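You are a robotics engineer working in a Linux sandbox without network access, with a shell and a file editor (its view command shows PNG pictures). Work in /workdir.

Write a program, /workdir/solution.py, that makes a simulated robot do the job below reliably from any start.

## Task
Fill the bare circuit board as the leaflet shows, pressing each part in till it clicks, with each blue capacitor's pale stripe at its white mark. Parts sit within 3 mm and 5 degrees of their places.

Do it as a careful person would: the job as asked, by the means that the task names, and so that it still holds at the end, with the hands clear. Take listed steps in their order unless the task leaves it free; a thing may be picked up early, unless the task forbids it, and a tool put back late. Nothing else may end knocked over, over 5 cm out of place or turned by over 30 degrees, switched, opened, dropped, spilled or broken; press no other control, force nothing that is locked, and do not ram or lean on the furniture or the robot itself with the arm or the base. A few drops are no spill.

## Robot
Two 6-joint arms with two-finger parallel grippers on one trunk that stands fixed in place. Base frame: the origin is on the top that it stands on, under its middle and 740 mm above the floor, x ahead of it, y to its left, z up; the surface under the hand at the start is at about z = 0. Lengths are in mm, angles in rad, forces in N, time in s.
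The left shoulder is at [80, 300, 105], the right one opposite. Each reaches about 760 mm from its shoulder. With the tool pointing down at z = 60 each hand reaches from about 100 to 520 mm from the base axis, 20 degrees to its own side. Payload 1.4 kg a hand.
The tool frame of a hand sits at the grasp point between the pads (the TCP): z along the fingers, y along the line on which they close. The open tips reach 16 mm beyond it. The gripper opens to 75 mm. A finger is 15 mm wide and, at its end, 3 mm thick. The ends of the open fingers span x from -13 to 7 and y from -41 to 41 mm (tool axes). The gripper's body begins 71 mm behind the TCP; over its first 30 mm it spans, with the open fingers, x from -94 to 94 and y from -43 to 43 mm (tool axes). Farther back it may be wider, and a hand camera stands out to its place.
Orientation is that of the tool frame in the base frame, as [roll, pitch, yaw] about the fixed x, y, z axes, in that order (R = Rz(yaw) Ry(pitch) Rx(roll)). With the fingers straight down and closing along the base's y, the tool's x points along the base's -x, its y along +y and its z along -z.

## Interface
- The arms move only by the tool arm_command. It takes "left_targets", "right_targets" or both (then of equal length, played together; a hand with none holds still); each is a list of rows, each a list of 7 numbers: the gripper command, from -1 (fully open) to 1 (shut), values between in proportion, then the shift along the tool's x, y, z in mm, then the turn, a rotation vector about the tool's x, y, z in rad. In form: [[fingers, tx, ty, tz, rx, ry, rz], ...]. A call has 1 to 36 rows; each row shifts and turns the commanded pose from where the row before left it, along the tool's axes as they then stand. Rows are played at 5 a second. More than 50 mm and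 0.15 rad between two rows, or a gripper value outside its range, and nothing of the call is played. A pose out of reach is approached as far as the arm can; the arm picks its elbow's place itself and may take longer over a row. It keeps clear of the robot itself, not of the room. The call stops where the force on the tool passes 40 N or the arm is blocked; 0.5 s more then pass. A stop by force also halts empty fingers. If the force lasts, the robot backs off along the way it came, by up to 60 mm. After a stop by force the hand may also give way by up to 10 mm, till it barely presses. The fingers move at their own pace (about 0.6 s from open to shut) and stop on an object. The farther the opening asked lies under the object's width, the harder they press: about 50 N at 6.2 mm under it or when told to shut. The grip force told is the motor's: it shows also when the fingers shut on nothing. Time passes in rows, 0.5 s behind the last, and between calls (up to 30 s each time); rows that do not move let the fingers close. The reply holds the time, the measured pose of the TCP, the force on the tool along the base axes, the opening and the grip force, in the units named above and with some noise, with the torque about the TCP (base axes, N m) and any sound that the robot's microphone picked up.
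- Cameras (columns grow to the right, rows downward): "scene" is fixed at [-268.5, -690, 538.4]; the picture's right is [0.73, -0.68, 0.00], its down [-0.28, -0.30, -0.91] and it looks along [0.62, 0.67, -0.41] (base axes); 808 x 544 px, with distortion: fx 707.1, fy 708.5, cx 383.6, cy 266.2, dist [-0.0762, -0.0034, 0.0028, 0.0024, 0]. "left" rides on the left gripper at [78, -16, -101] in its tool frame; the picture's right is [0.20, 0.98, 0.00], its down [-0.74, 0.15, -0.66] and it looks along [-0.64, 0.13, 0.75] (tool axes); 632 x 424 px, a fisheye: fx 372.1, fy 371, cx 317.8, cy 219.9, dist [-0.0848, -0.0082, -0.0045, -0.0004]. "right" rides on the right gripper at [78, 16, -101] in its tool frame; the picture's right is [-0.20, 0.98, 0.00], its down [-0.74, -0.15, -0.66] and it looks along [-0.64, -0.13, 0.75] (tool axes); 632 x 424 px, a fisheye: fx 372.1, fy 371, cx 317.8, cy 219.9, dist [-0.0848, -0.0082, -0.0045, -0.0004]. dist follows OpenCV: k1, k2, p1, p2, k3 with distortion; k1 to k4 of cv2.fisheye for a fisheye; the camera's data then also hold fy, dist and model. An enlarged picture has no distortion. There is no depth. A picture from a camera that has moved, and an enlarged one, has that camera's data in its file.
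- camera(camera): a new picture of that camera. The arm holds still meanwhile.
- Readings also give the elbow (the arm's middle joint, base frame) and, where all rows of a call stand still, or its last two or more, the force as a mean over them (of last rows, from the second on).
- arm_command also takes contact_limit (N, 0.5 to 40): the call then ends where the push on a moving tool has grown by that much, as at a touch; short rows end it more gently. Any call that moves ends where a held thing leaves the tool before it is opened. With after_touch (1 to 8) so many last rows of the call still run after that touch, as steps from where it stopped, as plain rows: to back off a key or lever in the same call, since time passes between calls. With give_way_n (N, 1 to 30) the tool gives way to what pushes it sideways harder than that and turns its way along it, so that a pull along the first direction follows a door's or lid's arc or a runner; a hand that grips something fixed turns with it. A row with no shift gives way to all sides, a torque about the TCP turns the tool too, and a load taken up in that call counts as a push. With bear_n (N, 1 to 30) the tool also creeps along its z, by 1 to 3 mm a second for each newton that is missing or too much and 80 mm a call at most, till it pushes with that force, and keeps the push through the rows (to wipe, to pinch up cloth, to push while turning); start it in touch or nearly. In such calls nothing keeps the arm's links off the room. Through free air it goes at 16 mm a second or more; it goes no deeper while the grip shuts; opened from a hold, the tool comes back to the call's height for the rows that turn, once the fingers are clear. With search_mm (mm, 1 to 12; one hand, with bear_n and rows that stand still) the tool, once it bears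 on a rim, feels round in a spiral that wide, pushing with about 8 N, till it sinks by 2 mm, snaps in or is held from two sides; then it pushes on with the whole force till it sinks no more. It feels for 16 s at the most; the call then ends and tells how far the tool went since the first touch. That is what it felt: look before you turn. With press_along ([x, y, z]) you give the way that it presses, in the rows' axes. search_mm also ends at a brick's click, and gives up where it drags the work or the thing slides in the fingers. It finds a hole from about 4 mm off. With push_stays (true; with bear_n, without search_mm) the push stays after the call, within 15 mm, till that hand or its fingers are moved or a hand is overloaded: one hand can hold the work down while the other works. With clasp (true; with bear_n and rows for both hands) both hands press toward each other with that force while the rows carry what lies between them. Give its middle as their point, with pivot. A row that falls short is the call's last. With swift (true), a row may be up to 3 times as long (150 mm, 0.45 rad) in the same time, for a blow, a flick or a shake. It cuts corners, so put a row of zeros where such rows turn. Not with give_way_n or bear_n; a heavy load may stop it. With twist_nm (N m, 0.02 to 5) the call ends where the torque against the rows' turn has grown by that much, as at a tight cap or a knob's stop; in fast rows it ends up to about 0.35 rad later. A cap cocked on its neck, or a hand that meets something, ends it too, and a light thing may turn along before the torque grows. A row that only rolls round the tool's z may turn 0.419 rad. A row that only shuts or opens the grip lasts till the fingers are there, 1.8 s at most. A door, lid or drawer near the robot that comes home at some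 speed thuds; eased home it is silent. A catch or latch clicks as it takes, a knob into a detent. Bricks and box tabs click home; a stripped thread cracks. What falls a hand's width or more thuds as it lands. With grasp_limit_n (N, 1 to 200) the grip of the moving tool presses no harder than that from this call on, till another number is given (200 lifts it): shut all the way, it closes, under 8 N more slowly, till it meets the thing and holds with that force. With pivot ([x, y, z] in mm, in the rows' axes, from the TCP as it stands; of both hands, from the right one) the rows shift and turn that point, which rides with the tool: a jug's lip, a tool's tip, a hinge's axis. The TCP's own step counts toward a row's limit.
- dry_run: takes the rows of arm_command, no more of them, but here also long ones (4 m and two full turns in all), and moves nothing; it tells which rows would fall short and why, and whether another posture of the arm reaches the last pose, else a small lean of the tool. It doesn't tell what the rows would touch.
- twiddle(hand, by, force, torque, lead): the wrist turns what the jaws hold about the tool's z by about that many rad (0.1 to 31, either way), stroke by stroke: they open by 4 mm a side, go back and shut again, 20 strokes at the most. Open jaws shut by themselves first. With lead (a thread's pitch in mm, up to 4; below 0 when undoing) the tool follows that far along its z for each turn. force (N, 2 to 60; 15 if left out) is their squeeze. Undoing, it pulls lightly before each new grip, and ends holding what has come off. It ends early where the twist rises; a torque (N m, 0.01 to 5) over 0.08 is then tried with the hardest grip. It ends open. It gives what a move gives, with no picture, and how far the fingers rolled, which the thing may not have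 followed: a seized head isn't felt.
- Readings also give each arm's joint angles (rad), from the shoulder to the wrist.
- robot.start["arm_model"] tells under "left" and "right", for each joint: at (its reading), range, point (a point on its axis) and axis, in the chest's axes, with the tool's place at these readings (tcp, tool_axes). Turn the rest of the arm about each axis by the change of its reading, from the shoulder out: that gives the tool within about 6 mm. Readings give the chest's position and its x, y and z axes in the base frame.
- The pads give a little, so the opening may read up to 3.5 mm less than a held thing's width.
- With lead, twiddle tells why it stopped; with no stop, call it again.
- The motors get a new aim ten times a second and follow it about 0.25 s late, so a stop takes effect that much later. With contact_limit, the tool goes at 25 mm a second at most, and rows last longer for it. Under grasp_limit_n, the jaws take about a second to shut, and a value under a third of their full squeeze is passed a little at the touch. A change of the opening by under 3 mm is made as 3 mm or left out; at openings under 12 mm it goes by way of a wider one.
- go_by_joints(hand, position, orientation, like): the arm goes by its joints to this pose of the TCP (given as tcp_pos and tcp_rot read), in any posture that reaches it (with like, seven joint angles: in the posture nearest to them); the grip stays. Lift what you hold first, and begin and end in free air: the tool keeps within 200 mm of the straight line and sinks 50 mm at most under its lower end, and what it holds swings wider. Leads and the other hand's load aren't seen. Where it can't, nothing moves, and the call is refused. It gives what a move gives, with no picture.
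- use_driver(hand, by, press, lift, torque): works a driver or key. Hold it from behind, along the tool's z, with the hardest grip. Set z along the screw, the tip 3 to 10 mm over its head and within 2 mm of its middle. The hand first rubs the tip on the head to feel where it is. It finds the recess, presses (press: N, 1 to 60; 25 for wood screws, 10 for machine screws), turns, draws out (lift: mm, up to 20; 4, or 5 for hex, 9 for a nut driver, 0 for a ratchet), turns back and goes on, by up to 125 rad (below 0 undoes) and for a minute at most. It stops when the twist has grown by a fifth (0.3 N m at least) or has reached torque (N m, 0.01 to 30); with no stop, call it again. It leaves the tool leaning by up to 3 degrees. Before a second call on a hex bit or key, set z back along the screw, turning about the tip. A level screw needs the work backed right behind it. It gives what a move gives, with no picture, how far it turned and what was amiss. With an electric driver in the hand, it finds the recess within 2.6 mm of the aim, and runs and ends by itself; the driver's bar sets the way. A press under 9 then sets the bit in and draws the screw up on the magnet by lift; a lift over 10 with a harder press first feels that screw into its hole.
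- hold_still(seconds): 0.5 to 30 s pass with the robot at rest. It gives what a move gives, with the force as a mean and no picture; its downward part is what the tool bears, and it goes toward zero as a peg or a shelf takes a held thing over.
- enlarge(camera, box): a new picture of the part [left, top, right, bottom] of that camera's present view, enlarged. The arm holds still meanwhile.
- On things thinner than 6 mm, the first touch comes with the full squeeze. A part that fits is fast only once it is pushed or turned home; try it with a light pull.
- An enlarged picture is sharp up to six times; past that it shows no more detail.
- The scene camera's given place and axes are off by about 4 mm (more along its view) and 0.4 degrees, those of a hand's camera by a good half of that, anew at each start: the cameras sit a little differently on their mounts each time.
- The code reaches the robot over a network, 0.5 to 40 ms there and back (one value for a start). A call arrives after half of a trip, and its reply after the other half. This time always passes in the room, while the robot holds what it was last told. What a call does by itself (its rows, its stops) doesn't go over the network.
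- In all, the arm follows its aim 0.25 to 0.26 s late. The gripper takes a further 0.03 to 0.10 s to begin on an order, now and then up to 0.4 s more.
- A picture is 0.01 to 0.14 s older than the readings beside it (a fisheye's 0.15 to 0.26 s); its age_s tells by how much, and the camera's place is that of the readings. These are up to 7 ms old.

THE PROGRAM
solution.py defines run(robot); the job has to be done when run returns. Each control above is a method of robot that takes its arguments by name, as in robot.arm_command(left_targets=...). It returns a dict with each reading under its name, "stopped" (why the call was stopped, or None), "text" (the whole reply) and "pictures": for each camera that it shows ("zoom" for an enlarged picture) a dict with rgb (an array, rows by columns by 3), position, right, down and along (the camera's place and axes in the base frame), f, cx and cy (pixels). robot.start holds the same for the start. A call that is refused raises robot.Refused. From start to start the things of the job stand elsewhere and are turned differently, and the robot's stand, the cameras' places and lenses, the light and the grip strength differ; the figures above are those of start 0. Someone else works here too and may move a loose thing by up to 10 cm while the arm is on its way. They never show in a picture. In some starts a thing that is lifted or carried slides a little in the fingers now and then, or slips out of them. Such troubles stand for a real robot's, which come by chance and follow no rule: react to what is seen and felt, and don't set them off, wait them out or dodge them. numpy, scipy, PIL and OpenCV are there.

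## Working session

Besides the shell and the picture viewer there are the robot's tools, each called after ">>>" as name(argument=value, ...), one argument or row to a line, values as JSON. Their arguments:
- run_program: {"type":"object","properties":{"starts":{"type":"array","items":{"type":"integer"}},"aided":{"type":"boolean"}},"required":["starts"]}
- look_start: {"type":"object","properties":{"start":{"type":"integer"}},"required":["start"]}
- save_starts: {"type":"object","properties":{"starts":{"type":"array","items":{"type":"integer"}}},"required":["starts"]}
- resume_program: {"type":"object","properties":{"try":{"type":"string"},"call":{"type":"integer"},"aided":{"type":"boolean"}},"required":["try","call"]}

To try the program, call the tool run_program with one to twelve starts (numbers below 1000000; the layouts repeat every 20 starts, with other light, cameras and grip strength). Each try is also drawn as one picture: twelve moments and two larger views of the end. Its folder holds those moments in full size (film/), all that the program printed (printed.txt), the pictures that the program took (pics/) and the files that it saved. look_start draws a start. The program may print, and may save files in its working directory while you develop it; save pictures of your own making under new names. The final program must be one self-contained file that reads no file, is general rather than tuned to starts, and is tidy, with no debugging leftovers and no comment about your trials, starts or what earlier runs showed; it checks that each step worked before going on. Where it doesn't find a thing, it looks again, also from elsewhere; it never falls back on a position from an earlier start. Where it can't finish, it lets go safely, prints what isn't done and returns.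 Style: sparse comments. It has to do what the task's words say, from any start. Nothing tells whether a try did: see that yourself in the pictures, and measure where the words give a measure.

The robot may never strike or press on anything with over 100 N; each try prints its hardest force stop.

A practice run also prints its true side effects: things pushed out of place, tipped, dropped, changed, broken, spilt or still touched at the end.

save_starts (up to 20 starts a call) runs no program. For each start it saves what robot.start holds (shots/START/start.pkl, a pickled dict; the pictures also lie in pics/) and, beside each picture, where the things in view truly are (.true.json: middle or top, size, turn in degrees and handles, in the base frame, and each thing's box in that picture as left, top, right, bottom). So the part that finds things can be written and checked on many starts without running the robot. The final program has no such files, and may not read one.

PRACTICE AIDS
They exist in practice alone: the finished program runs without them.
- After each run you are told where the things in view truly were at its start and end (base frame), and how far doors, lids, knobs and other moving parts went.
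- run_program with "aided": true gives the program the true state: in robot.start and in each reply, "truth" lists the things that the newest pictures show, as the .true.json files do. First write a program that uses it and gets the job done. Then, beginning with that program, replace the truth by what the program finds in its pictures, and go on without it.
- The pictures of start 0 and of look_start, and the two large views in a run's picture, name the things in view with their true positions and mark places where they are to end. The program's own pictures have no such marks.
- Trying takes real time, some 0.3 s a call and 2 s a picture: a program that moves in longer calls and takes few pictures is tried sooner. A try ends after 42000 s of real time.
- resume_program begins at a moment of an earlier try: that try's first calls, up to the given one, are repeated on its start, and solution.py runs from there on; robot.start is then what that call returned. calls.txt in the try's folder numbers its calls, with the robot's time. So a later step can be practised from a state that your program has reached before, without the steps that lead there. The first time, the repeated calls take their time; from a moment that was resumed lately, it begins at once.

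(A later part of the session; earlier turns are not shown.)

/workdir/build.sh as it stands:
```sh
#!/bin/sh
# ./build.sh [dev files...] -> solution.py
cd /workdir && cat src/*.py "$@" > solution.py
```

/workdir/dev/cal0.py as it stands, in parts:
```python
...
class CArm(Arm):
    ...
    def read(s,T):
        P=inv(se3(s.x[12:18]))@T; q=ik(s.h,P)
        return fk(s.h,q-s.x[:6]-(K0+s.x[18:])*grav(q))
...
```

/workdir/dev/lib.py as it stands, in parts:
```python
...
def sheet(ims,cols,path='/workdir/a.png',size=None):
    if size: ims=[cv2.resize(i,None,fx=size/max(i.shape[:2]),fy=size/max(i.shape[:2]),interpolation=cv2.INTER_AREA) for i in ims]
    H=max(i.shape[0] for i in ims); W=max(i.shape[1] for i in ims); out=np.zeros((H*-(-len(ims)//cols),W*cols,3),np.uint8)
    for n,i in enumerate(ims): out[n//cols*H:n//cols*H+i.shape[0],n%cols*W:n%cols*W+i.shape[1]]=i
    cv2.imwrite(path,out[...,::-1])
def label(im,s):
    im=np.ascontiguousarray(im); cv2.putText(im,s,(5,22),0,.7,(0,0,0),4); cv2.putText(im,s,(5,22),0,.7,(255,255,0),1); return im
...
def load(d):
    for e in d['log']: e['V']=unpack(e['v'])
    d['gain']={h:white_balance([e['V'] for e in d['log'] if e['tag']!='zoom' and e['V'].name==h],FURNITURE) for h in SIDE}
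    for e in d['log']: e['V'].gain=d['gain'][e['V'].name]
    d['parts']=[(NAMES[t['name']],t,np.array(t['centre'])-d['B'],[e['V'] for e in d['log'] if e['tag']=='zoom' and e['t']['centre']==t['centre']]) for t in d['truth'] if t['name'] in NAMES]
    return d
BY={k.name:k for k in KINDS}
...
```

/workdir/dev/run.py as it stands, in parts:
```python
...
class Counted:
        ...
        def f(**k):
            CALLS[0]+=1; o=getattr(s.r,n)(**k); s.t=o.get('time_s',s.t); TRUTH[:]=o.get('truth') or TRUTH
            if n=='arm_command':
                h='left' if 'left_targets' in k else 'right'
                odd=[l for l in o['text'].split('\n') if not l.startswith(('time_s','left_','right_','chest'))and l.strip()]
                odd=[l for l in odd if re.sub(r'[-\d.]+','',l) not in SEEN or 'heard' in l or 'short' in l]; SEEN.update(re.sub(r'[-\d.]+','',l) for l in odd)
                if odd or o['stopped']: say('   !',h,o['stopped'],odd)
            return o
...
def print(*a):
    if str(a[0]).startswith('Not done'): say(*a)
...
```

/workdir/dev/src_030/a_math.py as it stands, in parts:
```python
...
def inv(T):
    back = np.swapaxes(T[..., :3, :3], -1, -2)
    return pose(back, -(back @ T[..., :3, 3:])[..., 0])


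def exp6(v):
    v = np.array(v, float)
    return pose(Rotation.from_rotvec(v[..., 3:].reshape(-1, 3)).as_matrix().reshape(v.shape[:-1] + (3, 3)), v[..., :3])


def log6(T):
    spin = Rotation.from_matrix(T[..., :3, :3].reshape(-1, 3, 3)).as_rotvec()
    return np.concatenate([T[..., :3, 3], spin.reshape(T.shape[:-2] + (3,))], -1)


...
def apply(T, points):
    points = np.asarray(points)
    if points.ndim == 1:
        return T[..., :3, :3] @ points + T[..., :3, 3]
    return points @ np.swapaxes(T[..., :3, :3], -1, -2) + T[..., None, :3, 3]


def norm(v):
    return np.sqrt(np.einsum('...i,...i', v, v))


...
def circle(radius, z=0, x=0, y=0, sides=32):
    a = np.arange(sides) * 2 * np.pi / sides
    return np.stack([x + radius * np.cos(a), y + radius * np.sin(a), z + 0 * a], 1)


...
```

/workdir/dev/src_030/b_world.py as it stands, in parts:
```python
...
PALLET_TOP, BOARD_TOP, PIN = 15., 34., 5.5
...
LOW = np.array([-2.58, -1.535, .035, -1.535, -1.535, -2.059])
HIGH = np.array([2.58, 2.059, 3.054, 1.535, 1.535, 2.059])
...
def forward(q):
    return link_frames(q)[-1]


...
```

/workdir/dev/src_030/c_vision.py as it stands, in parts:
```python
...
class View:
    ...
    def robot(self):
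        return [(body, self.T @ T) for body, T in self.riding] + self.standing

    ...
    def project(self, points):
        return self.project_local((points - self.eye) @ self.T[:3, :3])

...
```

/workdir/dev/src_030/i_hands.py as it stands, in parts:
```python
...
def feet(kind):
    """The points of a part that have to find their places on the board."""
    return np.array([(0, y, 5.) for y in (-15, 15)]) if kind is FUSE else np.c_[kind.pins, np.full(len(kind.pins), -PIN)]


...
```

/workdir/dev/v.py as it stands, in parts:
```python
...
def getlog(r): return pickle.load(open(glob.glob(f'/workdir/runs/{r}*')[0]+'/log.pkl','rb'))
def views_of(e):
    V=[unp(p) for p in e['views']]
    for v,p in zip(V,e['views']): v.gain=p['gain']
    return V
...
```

View /workdir/runs/030_start100/film.png

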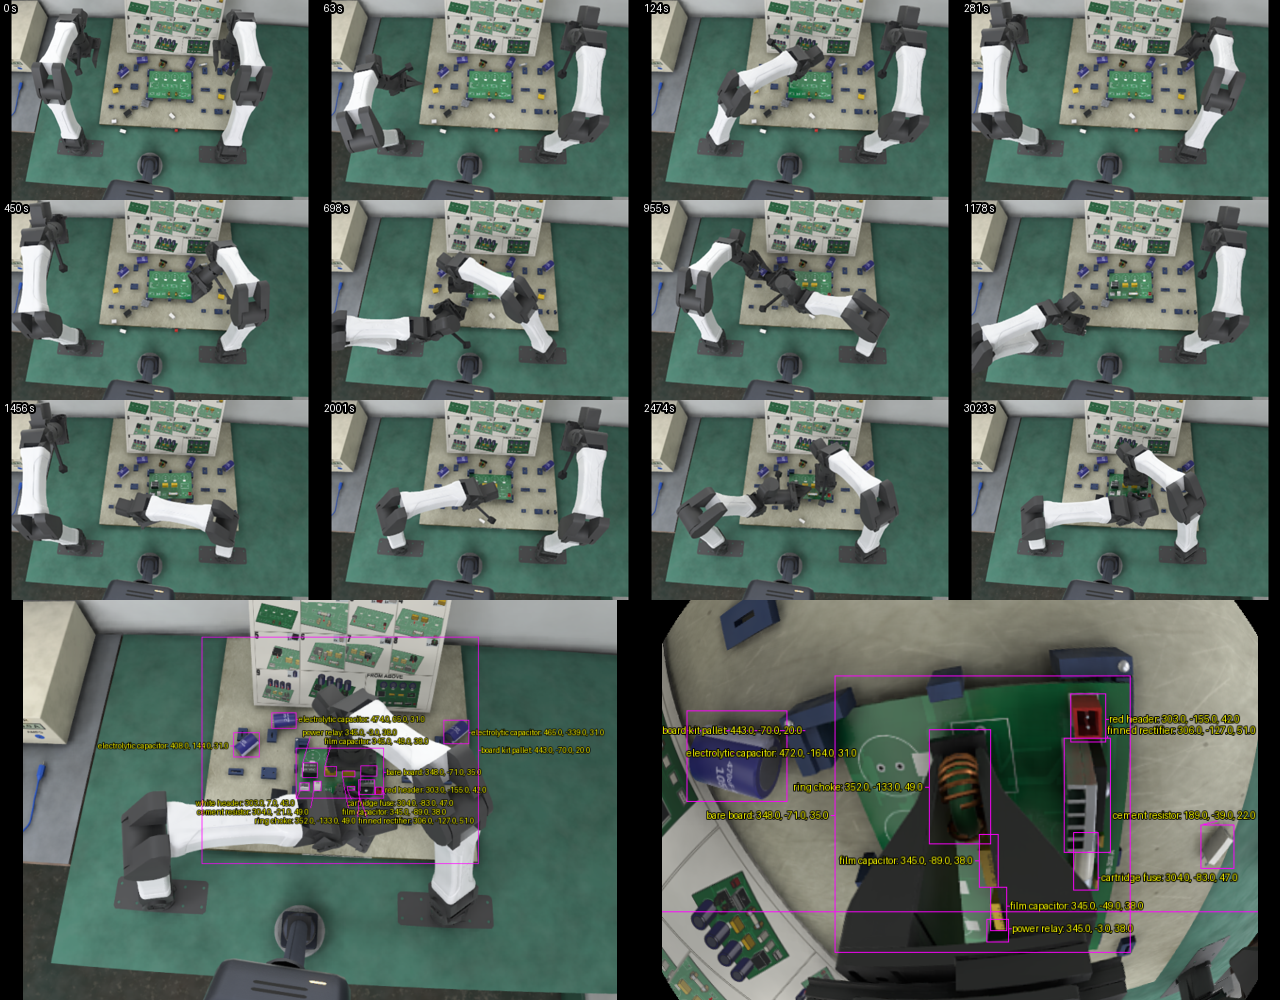

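```bash
cd /workdir && sed -n 196,330p runs/030_start100/trace.txt | cut -c1-200
```

```text
465  insert t=961
468    sight #67 right [ 0.3 -0.   0.1 -0.   0.1  0. ] [ 0.2 -0.   0. ]
470    sight #68 left [-0.3  0.5 -0.2 -0.1  0.1  0. ] [-0.3  0.4 -0.1]
473    fit #69 e0.60 c0.71 [-0.1  0.4 -0.5  2.   0.5  1. ] [-0.1  0.3 -0.5  2.   0.5  1. ]
473   peck [-1.4  2.3  7. ] [-1.4  2.   7.2] [-0.9  2.1  6.3] [2.  0.5 1.2]  2 
476    fit #70 e0.56 c0.71 [ 0.1  0.1 -0.   0.1  0.1 -0.1] [ 0.1  0.1 -0.   0.1  0.1 -0.1]
476   peck [-0.2  0.3  6. ] [-0.2  0.1  6. ] [-0.   0.2  5.8] [0.6 0.1 0.4]  2 
477    press [  0.  -25.7 -17.6   1.4  -8.5   1.5] [-0.8 -0.9  4.4] [-5.  68.1 37.4]
478    press [ -0.  -48.4 -41.1  10.9 -15.7   2.8] [ 0.5  0.3 10.6] [-5.  68.4 35.8]
480    fit #71 e0.55 c0.67 [ 0.   0.  -0.1 -0.  -0.3 -0.1] [-0.   0.  -0.1 -0.1 -0.3 -0.1]
480   probe [-0.1  0.3  4.3] [-0.1  0.1  4.3] [0.  0.2 4.2] [0.3 0.1 0.5] IN 2 
482    press [ -0.1 -75.8 -50.8  12.6 -19.8   4.5] [-0.5 -1.3 13.5] [-5.8 68.5 33.3]
483    ! right None ['heard: snap']
483    press [   2.  -104.8  -55.7    5.1  -32.7    4. ] [ 0.5  1.1 19.1] [-5.3 68.3 29.6]
484    press [ 0.  -4.9 -6.7  5.7 -8.9  0.9] [0.1 1.6 4.1] [-3.5 67.8 33.4]
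485    width right 32.2 32.1
486 plan resistor 0 lr 4.2 11s
486  pick t=1009
489    fit #72 e0.73 c0.80 [ 0.2 -1.1 -0.5  1.1  2.  -0.7]
494    settle 1.5->0.4 in 4
498    settle 2.3->0.8 in 3
499    width left 0.0 12.7
501    fit #73 e0.54 c0.46 [ 0.  -0.3  0.8  0.5  1.8  0.4]
501 plan resistor 0.7 lr 3.2 1s
501  hand_over t=1042
505    fit #74 e0.63 c0.48 [-0.1  1.3  1.6 -1.4  0.6 -0.6] [-0.   0.3  1.  -1.2  0.4 -0.3]
509    settle 2.3->0.8 in 3
515    settle 3.5->1.4 in 5
516    width right 0.0 9.2
517    width left 21.7 21.9
519    fit #75 e0.58 c0.38 [ 1.4  1.3 -2.2 -0.4 -0.5 -0.7]
520 plan resistor 0.7 r 0.9 0s
520  insert t=1077
523    sight #76 right [ 0.6 -0.4  1.2 -0.  -0.   0.1] [ 0.6 -0.4  1.1]
525    sight #77 left [-0.6 -0.8 -0.3  0.1  0.  -0.1] [-0.5 -0.8 -0.2]
528    fit #78 e0.57 c0.35 [ 0.1 -0.3  0.5  0.4  0.1 -1.8] [ 0.1 -0.3  0.5  0.4  0.1 -1.8]
528   peck [-0.9 -0.4  7.6] [-0.7 -0.4  7.7] [ 0.7  0.3 -1.6]  2 
531    fit #79 e0.54 c0.15 [-0.  -0.  -0.  -0.1  0.6  0.2] [ 0.  -0.  -0.  -0.1  0.6  0.2]
531   peck [0.  1.5 5.8] [-0.   1.5  5.8] [-0.   0.5  0.4]  2 
534    fit #80 e0.54 c0.15 [ 0.1  0.9 -0.8 -1.2  0.9  0.3] [-0.6 -1.6  1.2 -1.5  0.8  0.1]
534   peck [-0.2  1.6  4.9] [-0.2  1.6  5.1] [ 1.9 -0.2 -0.6]  2 
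537    fit #81 e0.43 c0.09 [-0.8 -0.6  0.5 -1.5  5.2  0.9] [-1.2 -3.   2.4 -1.7  5.1  0.7]
537   peck [2.1 0.3 6.4] [2.1 0.3 6.5] [ 0.7  0.9 -0.2]  2 
537 SETBACK the resistor has shifted in the fingers
537  recover t=1108
538    width left 21.7 21.9
539    width right 0.0 8.9
541    fit #82 e0.54 c0.03 [ 0.5  0.8 -0.9  2.2 -4.4  2.2]
541 plan resistor 0.7 r 0.9 0s
541  insert t=1114
545    sight #83 right [-0. -0.  0.  0.  0.  0.] [-0. -0.  0.]
547    sight #84 left [-0.  0.  0.  0.  0.  0.] [-0.  0.  0.]
550    fit #85 e0.50 c0.17 [ 0.1 -0.1  0.1  0.5 -0.6 -2.2] [-0.  -1.4  1.3  0.5 -0.7 -2.3]
550   peck [-0.2  1.5  9.9] [ 0.1  1.5 10. ] [ 0.9 -0.9 -1.9]  2 
553    fit #86 e0.44 c0.12 [ 0.   0.  -0.1 -0.6 -0.3  0.4] [-1.9 -2.1 -1.  -0.6 -0.1  0.1]
553   peck [5.5 0.6 6.2] [5.6 0.6 6.5] [ 2.6 -5.  -1. ]  2 
556    fit #87 e0.39 c0.28 [-0.2 -0.6  0.4 -0.  -0.8  0.4] [-1.7 -3.9  1.1 -0.2 -0.8  0.1]
556   peck [-0.2  0.4  5.3] [-0.2  0.4  5.3] [ 0.2 -0.7  0.4] IN 2 
557    press [  0.  -27.2 -16.2 -15.7   8.   -0.7] [-1.4  0.   5.2] [-51.6  48.1  40.9]
558    press [ -0.  -50.2 -30.7 -30.5  15.2  -1.3] [0.6 0.8 9.8] [-52.2  47.3  39.3]
560    press [ -0.  -71.9 -46.8 -42.7  23.   -1.7] [ 0.1  1.5 15.3] [-52.9  46.5  37.1]
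561    ! right None ['heard: snap']
561    press [ -0.1 -90.1 -62.3 -51.1  29.9  -4.3] [ 1.8  2.6 20.5] [-54.1  44.8  33. ]
562    press [ 1.5 -6.7 -7.7 -3.8 -1.7 -2. ] [2.8 2.5 3.7] [-51.9  47.9  37.1]
563    width right 14.9 15.1
564 plan resistor 0 lr 3.8 3s
564  pick t=1160
567    fit #88 e0.64 c0.37 [ 0.2  0.   0.3 -0.2  1.7 -0.4]
570    settle 1.5->0.7 in 2
574    settle 1.0->0.9 in 3
575    width left 0.0 12.7
577    fit #89 e0.64 c-0.30 [-0.1 -0.6 -0.3  0.5  0.7 -0.4]
577 plan resistor 0.7 lr 1.3 0s
577  hand_over t=1187
581    fit #90 e0.61 c-0.01 [ 0.1  0.4  0.4 -1.  -1.3  0.1] [-0.2 -0.7  0.2 -0.8 -1.3  0.1]
587    settle 2.2->1.1 in 5
590    settle 1.5->0.5 in 2
591    width right 0.0 9.2
592    width left 21.7 21.9
594    fit #91 e0.60 c0.23 [-0.9  2.6 -0.8 -2.2 -0.   0.6]
595 plan resistor 0.7 r 0.0 0s
595  insert t=1216
598    sight #92 right [-0. -0.  0.  0.  0.  0.] [-0. -0.  0.]
599    ! left None ['left hand out of reach, approached as far as the arm can: row 18 (row 18: the arm would meet the other arm; short by 19.0 mm and 0.105 rad)']
599 SETBACK the left arm could not reach
601    reset left False [ 1.  -0.2  1.3 -1.9  5.5 -3.1]
602    sight #93 left [-0. -0.  0.  0.  0.  0.] [-0. -0.  0.]
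605    fit #94 e0.64 c0.09 [-0.3 -0.4  0.8  0.7 -0.4 -1.3] [ 0.1 -2.3  2.3  0.9 -0.6 -1.6]
605   peck [-0.8  1.7  9.1] [-0.7  1.7  9.2] [ 1.2 -0.6 -1. ]  2 
608    fit #95 e0.61 c0.18 [ 0.1 -0.2  0.1  0.   0.1 -0.3] [ 0.3 -1.6  2.1  0.2 -0.1 -0.4]
608   peck [-0.9  0.2  9. ] [-0.9  0.2  9. ] [ 0.1  0.3 -0.2]  2 
611    fit #96 e0.62 c0.24 [ 0.1  0.4 -0.6 -0.3 -1.6  0.1] [ 0.2 -2.   1.8 -0.2 -1.8 -0.1]
611   peck [ 1.7 -0.5  8.9] [ 1.7 -0.5  8.8] [-0.5 -1.5 -0.1]  2 
614    fit #97 e0.60 c0.04 [-0.3 -0.7  0.9  0.4  2.1 -0.1] [ 0.6 -2.3  2.4  0.6  1.9 -0.3]
614   peck [-0.2 -0.6  9.4] [-0.2 -0.6  9.5] [ 0.7  1.3 -0.2]  2 
617    fit #98 e0.52 c0.12 [-0.8 -0.5  0.9 -1.1  9.6  2.4] [-1.6 -3.1  4.2 -1.4  9.4  2.2]
617   peck [1.8 1.8 6.1] [1.8 1.8 6.4] [2.5 4.8 0.6]  2 
617 SETBACK the resistor has shifted in the fingers
617  recover t=1257
618    width left 21.7 21.9
619    width right 0.0 9.2
621    fit #99 e0.66 c0.25 [ 1.1  1.6 -2.6  0.3 -8.6  0.3]
621 plan resistor 0.7 r 0.0 0s
621  insert t=1263
625    sight #100 right [-0. -0.  0.  0.  0.  0.] [-0. -0.  0.]
627    sight #101 left [ 0.6  0.2 -0.2  0.   0.   0.1] [ 0.6  0.2 -0.2]
630    fit #102 e0.59 c0.09 [-1.4 -1.9  2.7  2.9 -0.5 -1.8] [-0.2 -2.2  2.7  2.8 -0.6 -1.9]
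630   peck [ 0.2  1.  10. ] [ 0.4  1.  10.4] [ 3.2 -0.8 -1.6]  2 
633    fit #103 e0.59 c-0.05 [ 0.8  0.6 -0.8 -1.3 -2.2 -0.7] [ 1.2 -0.1  0.5 -1.3 -2.3 -0.8]
633   peck [-0.8 -0.3  9.8] [-0.7 -0.3  9.6] [-1.3 -2.1 -0.6]  2 
636    fit #104 e0.54 c-0.08 [ 0.   0.4 -0.4 -0.6  0.2  1. ] [-0.2 -0.5  1.5 -0.6 -0.   1. ]
636   peck [1.4 0.6 9.4] [1.3 0.6 9.4] [-0.4  0.2  0.9]  2 
639    fit #105 e0.51 c-0.02 [-1.2 -2.   1.9 -2.   6.2  1. ] [-1.9 -3.2  4.6 -2.2  6.   0.8]
639   peck [2.2 0.6 7.1] [2.2 0.6 7.2] [ 1.1  0.8 -0.4]  2 
639 SETBACK the resistor has shifted in the fingers
639  recover t=1295
640    width left 21.7 21.9
641    width right 0.0 8.9
643    fit #106 e0.67 c0.19 [ 1.4  2.8 -3.7  1.3 -4.4  0.6]
643 plan resistor 0.7 r 0.0 0s
643  insert t=1301
647    sight #107 right [-0. -0.  0.  0.  0.  0.] [-0. -0.  0.]
649    sight #108 left [-1.2 -0.3 -0.4  0.  -0.  -0.3] [-1.1 -0.3 -0.4]
652    fit #109 e0.59 c0.14 [-0.1 -0.   0.1  0.5 -3.5 -2.3] [-0.3 -2.   2.2  0.6 -3.7 -2.5]
652   peck [0.5 1.1 9.4] [0.8 1.1 9.6] [ 1.1 -3.7 -2. ]  2 
655    fit #110 e0.59 c0.26 [-1.3 -3.7  3.7 -3.1  5.4  1.2] [-2.2 -4.1  5.9 -3.3  5.3  1.1]
655   peck [ 1.2 -2.4  7.6] [ 1.3 -2.4  7.6] [-0.1  0.  -0.7]  2 
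658    fit #111 e0.53 c0.10 [-0.1  0.1  0.1  0.7  1.3  0.2] [-0.7 -0.3  1.9  0.6  1.2  0.1]
658   peck [1.1 0.6 7.6] [1.1 0.6 7.8] [1.  0.9 0.3]  2 
658 SETBACK the resistor has shifted in the fingers
658  recover t=1330
659    width left 21.7 21.9
660    width right 0.0 8.9
662    fit #112 e0.55 c0.06 [ 0.4  0.9 -1.2  0.1 -5.4 -1.3]
662  set_aside t=1336
```

```bash
cd /workdir && cat dev/v.py /tmp/mv.py; python dev/v.py 030_start100 78 79 80 81; python /tmp/mv.py 030_start100 520 540
```

```text
# v.py run idx... : draw logged fits
exec(open('/workdir/dev/lib.py').read())
def unp(p): return unpack(dict(p,rgb=cv2.imdecode(p['jpg'],1)))
def getlog(r): return pickle.load(open(glob.glob(f'/workdir/runs/{r}*')[0]+'/log.pkl','rb'))
def views_of(e):
    V=[unp(p) for p in e['views']]
    for v,p in zip(V,e['views']): v.gain=p['gain']
    return V
def scene_of(e): return FURNITURE+[(BY[k].body,T) for k,T in e['scene']]
if __name__=='__main__':
    L=getlog(sys.argv[1]); ims=[]
    for n in sys.argv[2:]:
        e=L[int(n)]; f=e['fit']
        for k,v in enumerate(views_of(e)):
            sc=scene_of(e); im=draw(v,[(BOARD,np.eye(4)),(PALLET,np.eye(4)),(BLOCKS,np.eye(4))],sc,col=(255,255,0))
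            if e['tag']=='track': im=draw(v,[(BY[e['kind']].body,f['each'][k] if f else e['T'])],sc,img=im,col=(255,0,255) if f else (255,0,0))
            elif f: im=draw(v,[(BY[f['kind']].body,f['each'][k])],sc,img=im)
            ims.append(label(im,f"#{n} {v.name}"))
    sheet(ims,min(len(ims),3 if len(ims)!=4 else 2),size=632 if len(ims)<7 else 480)
exec(open('/workdir/dev/lib.py').read())
np.set_printoptions(precision=1,suppress=True,linewidth=200)
run,a,b=sys.argv[1],int(sys.argv[2]),int(sys.argv[3])
run=glob.glob(f'/workdir/runs/{run}*')[0]
M=pickle.load(open(f'{run}/moves.pkl','rb'))
for c,name,qs,m,f,who in M:
    if a<=c<=b: print(c,name[0],who,'q',np.degrees(qs[-1]).round(),'aim',forward(qs[-1])[:3,3],'miss',forward(m)[:3,3]-forward(qs[-1])[:3,3],'lag',((m-qs[-1])*1e3).round(),'F',f)
520 l follow q [ 7. -3. 83. 57.  0.  0.] aim [365.3  44.  157.5] miss [ 0.8 -1.3 -4.9] lag [ 0.  6.  9. -3. -9.  3.] F [-1.   0.1 -0.4]
521 r follow q [50. 15. 89. 58. 12. 40.] aim [243.6 295.3  11. ] miss [ 0.9  0.2 -0.8] lag [ 2.  2.  1. -4. -7.  5.] F [-1.9 -0.2 -2.3]
522 r follow q [50. 16. 96. 51. 12. 40.] aim [243.2 295.7 -21. ] miss [ 0.1 -0.5  0.5] lag [ 3. -1. -1.  3. -8.  2.] F [0.2 1.3 1.3]
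524 l follow q [-56. -41. 154.   2.   1.  29.] aim [ 151.9 -256.1   20.5] miss [ 0.6 -0.4  0.4] lag [-3.  0.  2. -7.  8.  3.] F [0.9 0.4 0.6]
526 r peck q [50. 16. 97. 49. 12. 40.] aim [242.4 296.3 -31.1] miss [-0.  -0.7  1.5] lag [-2. -5.  1.  2.  3.  2.] F [-0.1  0.2  0.2]
529 r peck q [50. 17. 98. 49. 11. 41.] aim [242.9 297.2 -36.5] miss [0.4 0.7 5. ] lag [ -1.  -4. -14.  15.   4.   3.] F [ 0.3 -0.1  2.4]
532 r peck q [50. 16. 98. 48. 11. 41.] aim [242.6 295.7 -36.7] miss [-2.6  0.5  9.7] lag [  3. -17. -16.  26.   7.  -2.] F [-0.5 -0.7  6.7]
535 r peck q [50. 17. 96. 51. 10. 41.] aim [242.9 295.4 -32. ] miss [-0.1  0.7  3.6] lag [ 1. -8. -3.  2.  1.  0.] F [-0.1 -0.4  2.2]
538 l set_opening q [-56. -41. 154.   2.   1.  29.] aim [ 151.9 -256.1   20.5] miss [ 0.6 -0.4  0.4] lag [-3.  1.  1. -6.  8.  3.] F [0.  0.5 0.2]
539 r set_opening q [50. 17. 96. 51. 10. 41.] aim [242.9 295.4 -32. ] miss [-0.1  0.7  3.6] lag [ 1. -8. -3.  2.  1.  0.] F [ 0.1 -0.6  0.9]
540 r follow q [51. 16. 89. 58. 10. 41.] aim [242.6 296.2   3.5] miss [ 0.1 -0.7 -3.2] lag [-2.  4.  7. -5.  1. -0.] F [ 0.5  0.2 -1.3]
```

View /workdir/a.png

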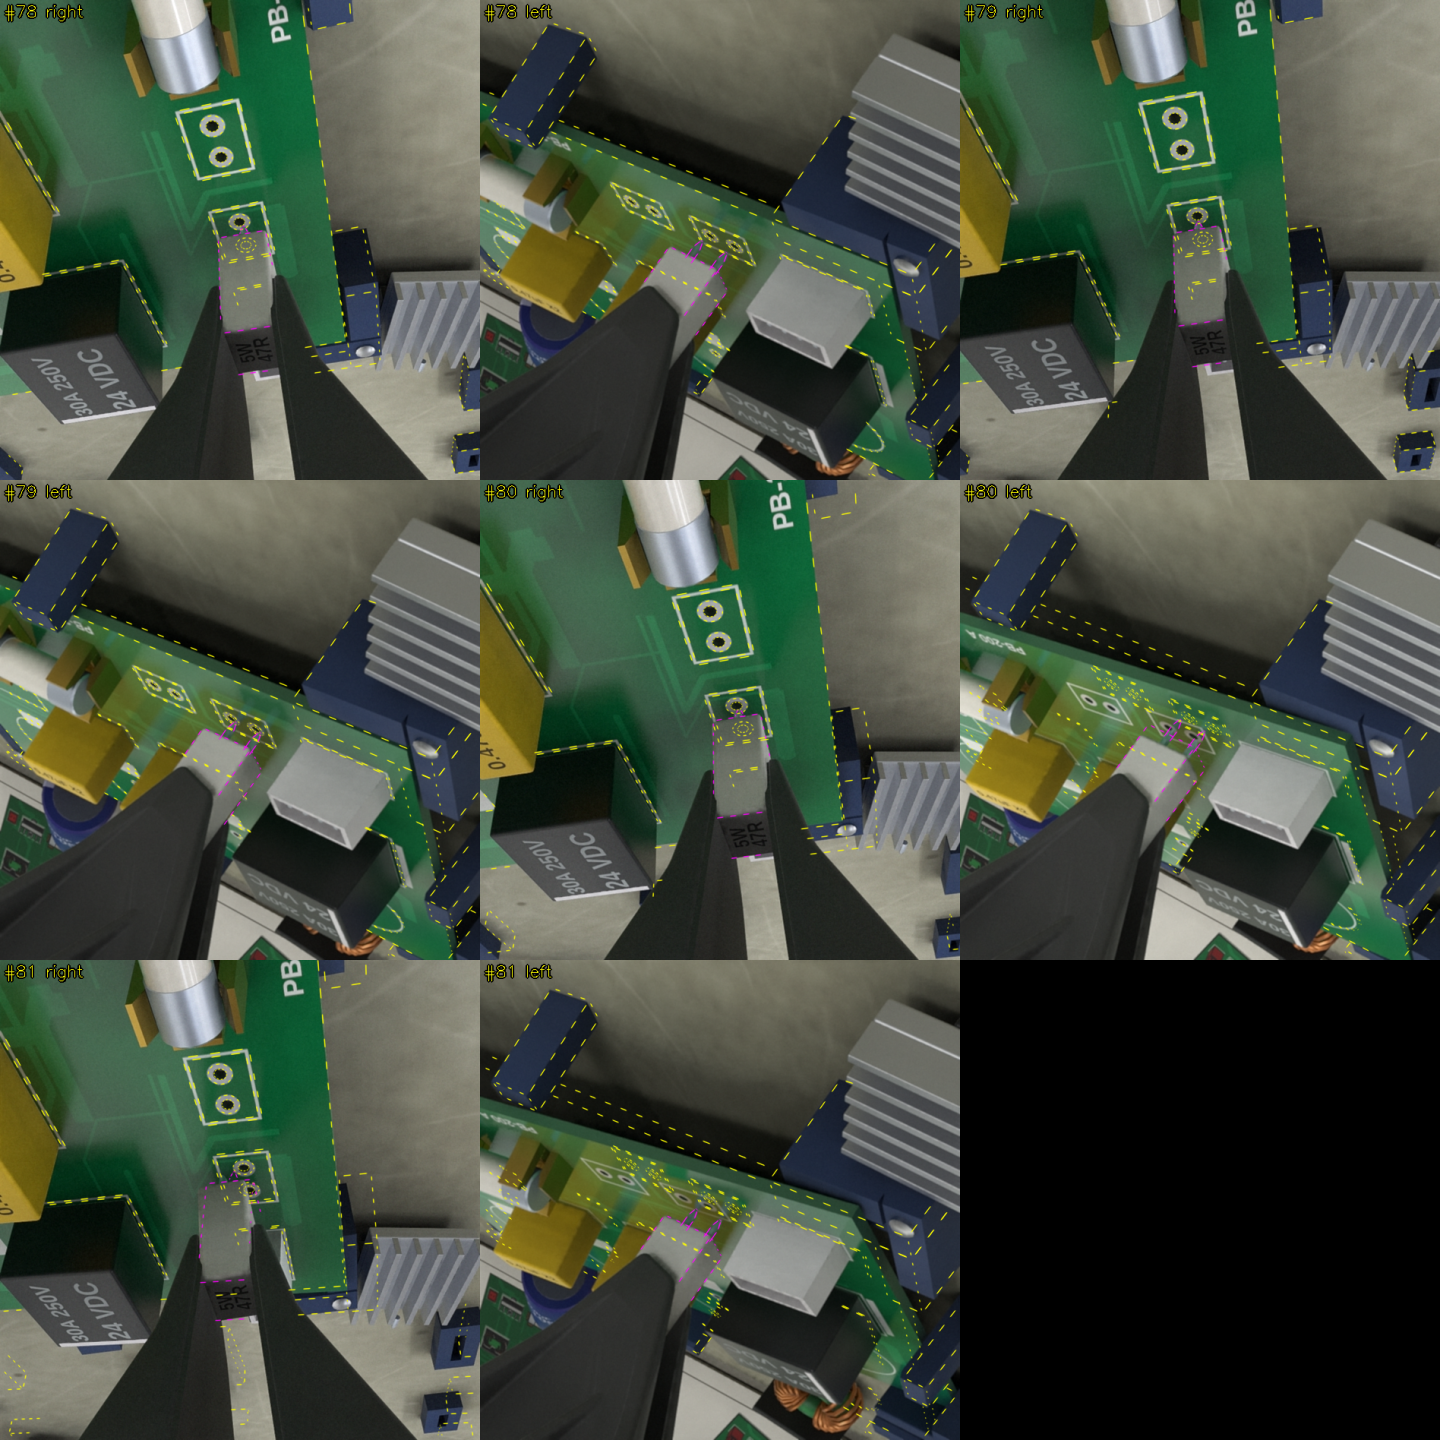

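```bash
cd /workdir && cat > dev/z.py <<'EOF'
# z.py run idx... : zoom on the feet in logged gauges (raw | drawn)
import sys
args=sys.argv[1:]; sys.argv=['x']
src=open('/workdir/dev/v.py').read().split("if __name__")[0]; exec(src)
L=getlog(args[0]); ims=[]
for n in args[1:]:
    e=L[int(n)]; f=e['fit']; kind=BY[e['kind']]
    for k,v in enumerate(views_of(e)):
        T=f['each'][k] if f else e['T']; c=apply(T,feet(kind).mean(0)*.6)
        p=v.project(c); r=int(v.focus[0]*(max(np.abs(feet(kind)[:,:2]).max(),3)+8)/norm(c-v.eye))
        M=np.array([[180/r,0,180-180/r*p[0]],[0,180/r,180-180/r*p[1]]])
        raw=cv2.warpAffine(v.rgb,M,(360,360),flags=cv2.INTER_CUBIC); im=raw.copy()
        for pin in kind.pins:
            a,b=[(M@np.r_[v.project(apply(T,np.r_[pin,z])),1]).round().astype(int) for z in (0,-PIN)]
            cv2.circle(im,tuple(map(int,a)),3,(255,0,255),1); cv2.circle(im,tuple(map(int,b)),3,(255,0,0),1)
        ims.append(label(im,f"#{n} {v.name}"))
sheet(ims,4,size=360)
EOF
python dev/z.py 030_start100 78 79 80 87
```

```text
(no output)
```

View /workdir/a.png

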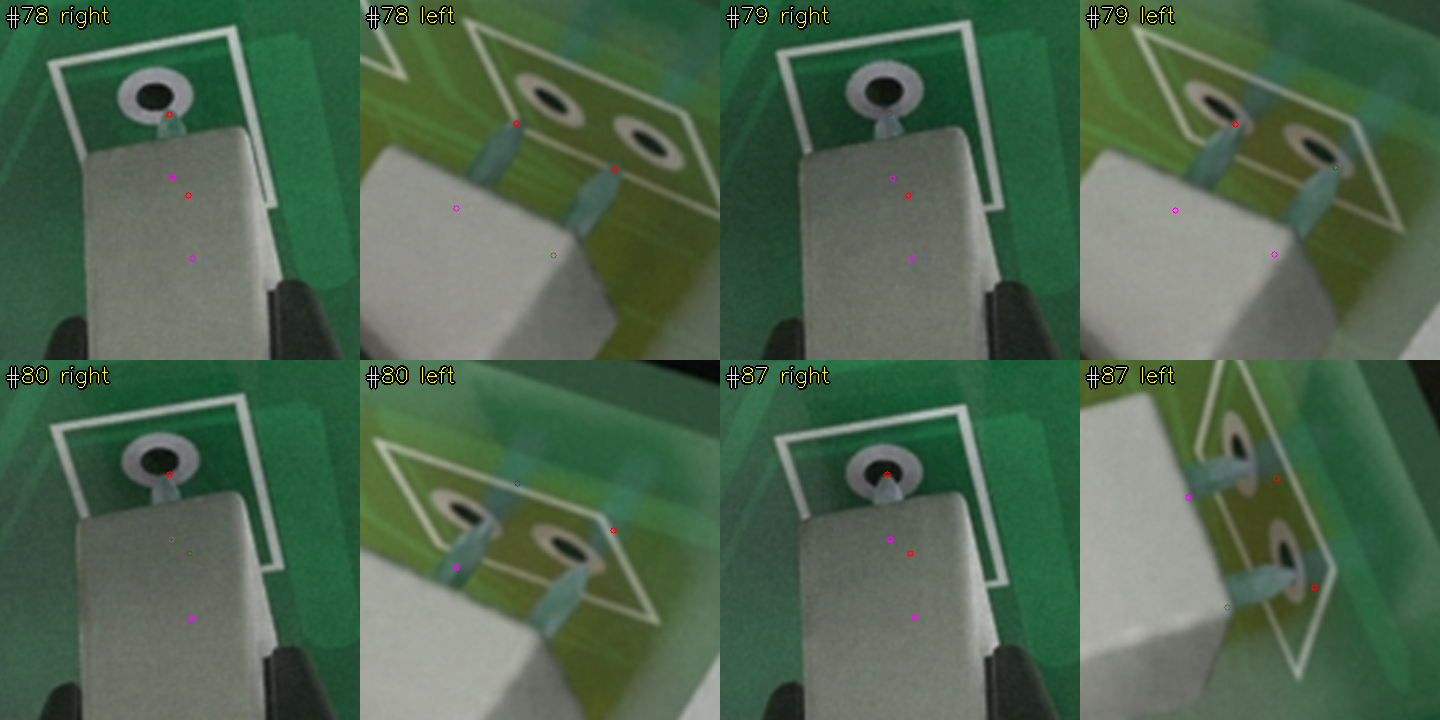

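```bash
cd /workdir && sed -n 526,536p runs/030_start100/calls.txt | cut -c1-400; cat dev/choketest.py | head -40; grep -n "def checkpoint" -A12 dev/lib.py; python dev/sum.py 030_start101;python dev/sum.py 030_start102; python dev/sum.py 030_start103
```

```text
526 1093.0 s arm_command
527 1093.0 s enlarge
528 1093.1 s enlarge
529 1098.0 s arm_command
530 1098.0 s enlarge
531 1098.1 s enlarge
532 1103.0 s arm_command
533 1103.1 s enlarge
534 1103.3 s enlarge
535 1108.4 s arm_command
536 1108.4 s enlarge
__name__='x'; exec(open('/workdir/dev/v.py').read())
L=getlog('026_start25'); goal=seat(CHOKE,-4,-64)
def make(w,c): return Kind('choke',(22,34,35),[box(21.8,33.8,(.1,2.9),'black'),ring_piece(32,140,5.8,7,w),ring_piece(-140,-32,5.8,7,w),ring_piece(-32,32,4.4,4.4,c),ring_piece(140,220,4.4,4.4,0)],[(0,-13),(0,13)])
K=[CHOKE]
for n,e in enumerate(L):
    if e['tag']=='track' and e['kind']=='choke' and len(e['views'])==2 and norm(e['T'][:2,3]-(-4,-64))<9 and e['T'][2,3]<45 and e['fit']:
        V=views_of(e); sc=scene_of(e); clues=[Clues(v,sc,apply(e['T'],CHOKE.middle)) for v in V]; out=f'{n} {e["call"]}'
        def show(T):
            g=min((goal@S for S in symmetries(CHOKE)),key=lambda g:angle_between(g,T)); return f'{(T[:3,3]-g[:3,3]).round(1)}{(log6(T@inv(g))[3:]*57.3).round(1)}'.replace('  ',' ')
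        pass
        for k in K:
            f=follow_up(k,e['T'],clues,sc,e['spread']); out+=f' | e{f.edges:.2f}'+show(f.T)
        print(out,flush=True)
51:def checkpoint(run,call=None):
52-    src=open('/workdir/dev/run.py').read(); exec(src[src.index('def shared'):src.index('class Counted')],globals()); import io as _io; globals()['io']=_io
53-    CK=pickle.load(open(glob.glob(f'/workdir/runs/{run}*')[0]+'/ck.pkl','rb'))
54-    return list(CK) if call is None else load_job(CK[call],FakeRobot(0))
030_start101
  180 fuse: pick inse.. snap3
  211 red header: pick put_ pick hand inse.. snap4
  280 white header: pick hand inse.. snap3
  326 film capacitor: pick hand inse... [367 the film capacitor has shifted in the fingers] inse. snap4
  388 film capacitor: pick hand [398 the left arm stopped: stopped in row 8 (left hand): the held thing lef] find2 pick hand inse..p4.3 snap4
  459 relay: pick inse...p4.1 snap4
  499 resistor: pick inse....p3.1 snap3
  538 resistor: pick hand inse. [572 the resistor has shifted in the fingers] inse......p5.1 snap4
  610 rectifier: pick hand inse.. snap4
  670 choke: pick hand inse.... snap4
  727 capacitor: pick inse.. snap4
  761 capacitor: pick inse.. snap4
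  793 capacitor: pick hand inse..p4. snap4
  840 capacitor: pick [854 the right arm stopped: stopped in row 7 (right hand): the held thing l] find2 pick hand inse..p4. snap4
030_start102
  182 fuse: pick inse.. snap3
  216 red header: NOPLAN pick [218 the red header is not where it was] find2 NOPLAN pick [232 the red header is not where it was] find2 NOPLAN pick hand put_ pick hand inse.. snap4
  333 white header: pick hand inse.. snap3
  380 film capacitor: pick hand inse....p4.6 snap4
  434 film capacitor: pick hand inse...p3.4 snap4
  481 relay: pick inse..p4.2 snap5
  515 resistor: pick [517 the resistor is not where it was] find2 pick [531 the resistor is not where it was] find2 pick [545 the resistor is not where it was] find2 pick [559 the resistor is not where it was] find2 pick [573 the resistor is not where it was] find2 pick [587 the resistor is not where it was] find2 pick [607 the resistor is not where it was] find2 pick [622 the resistor is not where it was] find2 pick [636 the resistor is not where it was] find2 pick put_ pick hand inse..p5.4. snap7
  726 choke: pick hand inse... snap3
  779 capacitor: pick hand [794 the capacitor has shifted in the fingers] hand inse..p4.2 snap4
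  837 capacitor: pick hand inse... snap4
  890 capacitor: pick hand inse..p3.9 snap4
  936 capacitor: pick put_ pick hand [969 the left arm stopped: stopped in row 6 (left hand): the held thing lef] find2 pick hand inse.. snap3
  1027 resistor: pick hand inse.. snap4
  1076 resistor: NOPLAN pick [1079 the left arm cannot go that way] find2 NOPLAN pick hand inse.. snap3
030_start103
   find pick inse.. snap4
  301 red header: pick put_ pick hand inse..p1.2 snap4
  371 white header: pick hand inse.. snap4
  417 film capacitor: pick hand inse..p4.2 snap4
  467 film capacitor: pick hand inse..p4.4 snap4
  517 relay: pick hand inse..p4.3 snap4
  565 resistor: NOPLAN pick hand put_ pick hand inse...p4.5 snap4
  663 resistor: NOPLAN pick hand put_ pick hand inse.p2.9 snap3
  742 rectifier: pick hand inse... snap4
  792 choke: pick hand inse.... snap3
  847 capacitor: pick hand inse..p4.3 snap4
  896 capacitor: pick [898 the capacitor is not where it was] find2 pick hand inse..p3.9 snap4
  957 capacitor: pick hand inse..p4.4 snap4
  1005 capacitor: pick hand inse..p3.9 snap4
```

```bash
cd /workdir && cat > dev/lift1.py <<'EOF'

import pickle
def run(robot):
    np.set_printoptions(precision=1,suppress=True,linewidth=200)
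    M=pickle.load(open('/workdir/runs/030_start100/moves.pkl','rb'))
    prev=[m for m in M if m[0]==529][0][2][-1]; qs=np.clip([m for m in M if m[0]==532][0][2],LOW+.002,HIGH-.002)
    command=forward(prev)
    def rows_of(qs):
        nonlocal command
        rows=[]
        for T in forward(qs):
            step=log6(inv(command)@T); rows.append([1,*step[:3].round(1).tolist(),*step[3:].round(4).tolist()]); command=command@exp6(rows[-1][1:])
        return rows
    def show(tag,o):
        p=robot.camera(camera='left'); t=p['truth']
        b=[x for x in t if x['name']=='bare board']; r=[x for x in t if 'resistor' in x['name'] and abs(x['centre'][0]-307)<15 and abs(x['centre'][1]+20)<15]
        print(tag,o and np.array(o['right_tcp_pos']),o and np.array(o['right_contact_force']),[(x['centre'],x.get('tilt')) for x in b+r])
    show('start',None)
    for k,q in enumerate(qs[:8]):
        o=robot.arm_command(right_targets=rows_of(q[None])); show(f'{k} {forward(q)[:3,3]}',o)
    o=robot.arm_command(right_targets=rows_of(qs[8:])); show('end',o)
EOF
./build.sh dev/lift1.py; python -c "import solution"; grep -n "^51[5-9]\|^52[0-9]\|^53[0-3]\|^21[6-9]\|^22[0-9]\|^23[0-3]" runs/030_start102/trace.txt | cut -c1-200
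```

```text
38:216 plan red header 0 None 0s
39:216 plan red header 0.7 r>put 3.2 23s
40:216  pick t=491
41:218    fit #20 e0.81 c0.70 [ 9.6 -6.3  3.5 -0.1 -0.7 -0.8]
42:218 SETBACK the red header is not where it was
43:218  recover t=522
44:219    width left 0.0 0.0
45:220    width right 30.5 30.4
46:220  find_again t=525
47:230  inspect #21 [ 171. -271.   21.] red header q1.15 lead67 n3
48:230 plan red header 0 None 0s
49:230 plan red header 0.7 r>put 3.2 25s
50:230  pick t=544
51:232    fit #22 e0.81 c0.70 [10.6 -5.5  3.1 -0.  -0.7 -0.6]
52:232 SETBACK the red header is not where it was
53:232  recover t=574
54:233    width left 0.0 0.0
233:515 plan resistor 0 rl 5.4 4s
234:515  pick t=1126
235:517    fit #73 e0.53 c0.30 [15.5 -5.5  0.1 -1.9 -1.9 -1.3]
236:517 SETBACK the resistor is not where it was
237:517  recover t=1132
238:518    width left 16.0 16.0
239:519    width right 26.0 26.0
240:519  find_again t=1136
241:529  inspect #74 [133. 155.  21.] resistor q0.81 lead42 n3
242:529 plan resistor 0 rl 5.5 2s
243:529  pick t=1153
244:531    fit #75 e0.59 c0.27 [13.  -4.1  2.5 -0.1 -1.4 -0.5]
245:531 SETBACK the resistor is not where it was
246:531  recover t=1164
247:532    width left 16.0 16.0
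248:533    width right 26.0 26.0
249:533  find_again t=1167
```

>>> resume_program(
  try="030_start100",
  call=531,
  aided=true,
)

```text
start 100: the program ran to its end; ended at 1107 s after 19 calls; force stops 0; side effects: cb resistor0 is still touched; picture: runs/031_start100/film.png
truly, at the start (base frame, mm): cartridge fuse middle [470.0, -222.0, 20.0], turned 106.0 degrees; white header middle [179.0, 164.0, 20.0], turned -83.0 degrees; red header middle [153.0, -103.0, 9.0], turned -90.0 degrees; film capacitor middle [316.0, 172.0, 21.0], turned 111.0 degrees; film capacitor middle [314.0, -300.0, 21.0], turned -101.0 degrees; power relay middle [214.0, 109.0, 29.0], turned 132.0 degrees; cement resistor middle [211.0, -85.0, 20.0], turned 135.0 degrees; cement resistor middle [140.0, 126.0, 5.0], turned 166.0 degrees; finned rectifier middle [263.0, 37.0, 23.0], turned -13.0 degrees; ring choke middle [462.0, -33.0, 25.0], turned -112.0 degrees; electrolytic capacitor middle [408.0, 144.0, 31.0], turned 47.0 degrees; electrolytic capacitor middle [474.0, 65.0, 31.0], turned 9.0 degrees; electrolytic capacitor middle [472.0, -164.0, 31.0], turned -116.0 degrees; electrolytic capacitor middle [465.0, -339.0, 31.0], turned -137.0 degrees; bare board middle [353.0, -70.0, 38.0], turned -90.0 degrees; board kit pallet middle [443.0, -70.0, 20.0], turned -90.0 degrees
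truly, at the end (base frame, mm): cartridge fuse middle [307.0, -82.0, 42.0], turned 90.0 degrees; white header middle [307.0, 8.0, 37.0], turned 90.0 degrees; red header middle [307.0, -154.0, 37.0], turned 90.0 degrees; film capacitor middle [349.0, -88.0, 41.0], turned 90.0 degrees; film capacitor middle [349.0, -48.0, 41.0], turned -90.0 degrees; power relay middle [349.0, -2.0, 41.0], turned -90.0 degrees; cement resistor middle [307.0, -20.0, 49.0], turned -89.0 degrees; cement resistor middle [140.0, 126.0, 5.0], turned 166.0 degrees; finned rectifier middle [263.0, 37.0, 23.0], turned -13.0 degrees; ring choke middle [462.0, -33.0, 25.0], turned -112.0 degrees; electrolytic capacitor middle [408.0, 144.0, 31.0], turned 47.0 degrees; electrolytic capacitor middle [474.0, 65.0, 31.0], turned 9.0 degrees; electrolytic capacitor middle [472.0, -164.0, 31.0], turned -116.0 degrees; electrolytic capacitor middle [465.0, -339.0, 31.0], turned -137.0 degrees; bare board middle [353.0, -70.0, 38.0], turned -90.0 degrees; board kit pallet middle [443.0, -70.0, 20.0], turned -90.0 degrees
start None None [([353.0, -70.0, 38.0], 0), ([307.0, -18.0, 49.0], 1)]
0 [242.7 298.5 -31.3] [303.   -1.7  74.1] [-0.7  0.1  0.7] [([353.0, -70.0, 38.0], 0), ([307.0, -19.0, 49.0], 1)]
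1 [242.7 298.4 -27.3] [302.7  -2.4  74.5] [-1.8 -0.4 -2.5] [([353.0, -70.0, 38.0], 0), ([307.0, -19.0, 49.0], 1)]
2 [242.6 298.2 -22.2] [302.5  -3.   78.1] [-0.8 -1.  -1.4] [([353.0, -70.0, 41.0], 2), ([306.0, -20.0, 53.0], 1)]
3 [242.5 297.9 -18.2] [302.5  -3.2  80.6] [-0.7 -0.7 -1.4] [([353.0, -70.0, 42.0], 3), ([306.0, -20.0, 56.0], 0)]
4 [236.6 300.7 -18.3] [298.    0.3  85.2] [3.3 2.2 1.5] [([353.0, -70.0, 38.0], 0), ([303.0, -17.0, 60.0], 2)]
5 [236.6 300.7 -18.3] [297.6  -0.5  84.6] [1.1 0.3 0.5] [([353.0, -70.0, 38.0], 0), ([302.0, -18.0, 59.0], 1)]
6 [242.5 295.  -18.6] [301.   -4.8  85.9] [-0.6 -1.  -1.1] [([353.0, -70.0, 38.0], 0), ([304.0, -21.0, 61.0], 1)]
7 [242.5 295.1 -19.6] [301.   -4.8  86. ] [-0.7  0.1 -0.5] [([353.0, -70.0, 38.0], 0), ([304.0, -21.0, 61.0], 1)]
end [303.   -3.7  73.5] [0.5 0.  4.5] [([353.0, -70.0, 38.0], 0), ([307.0, -20.0, 49.0], 1)]
```

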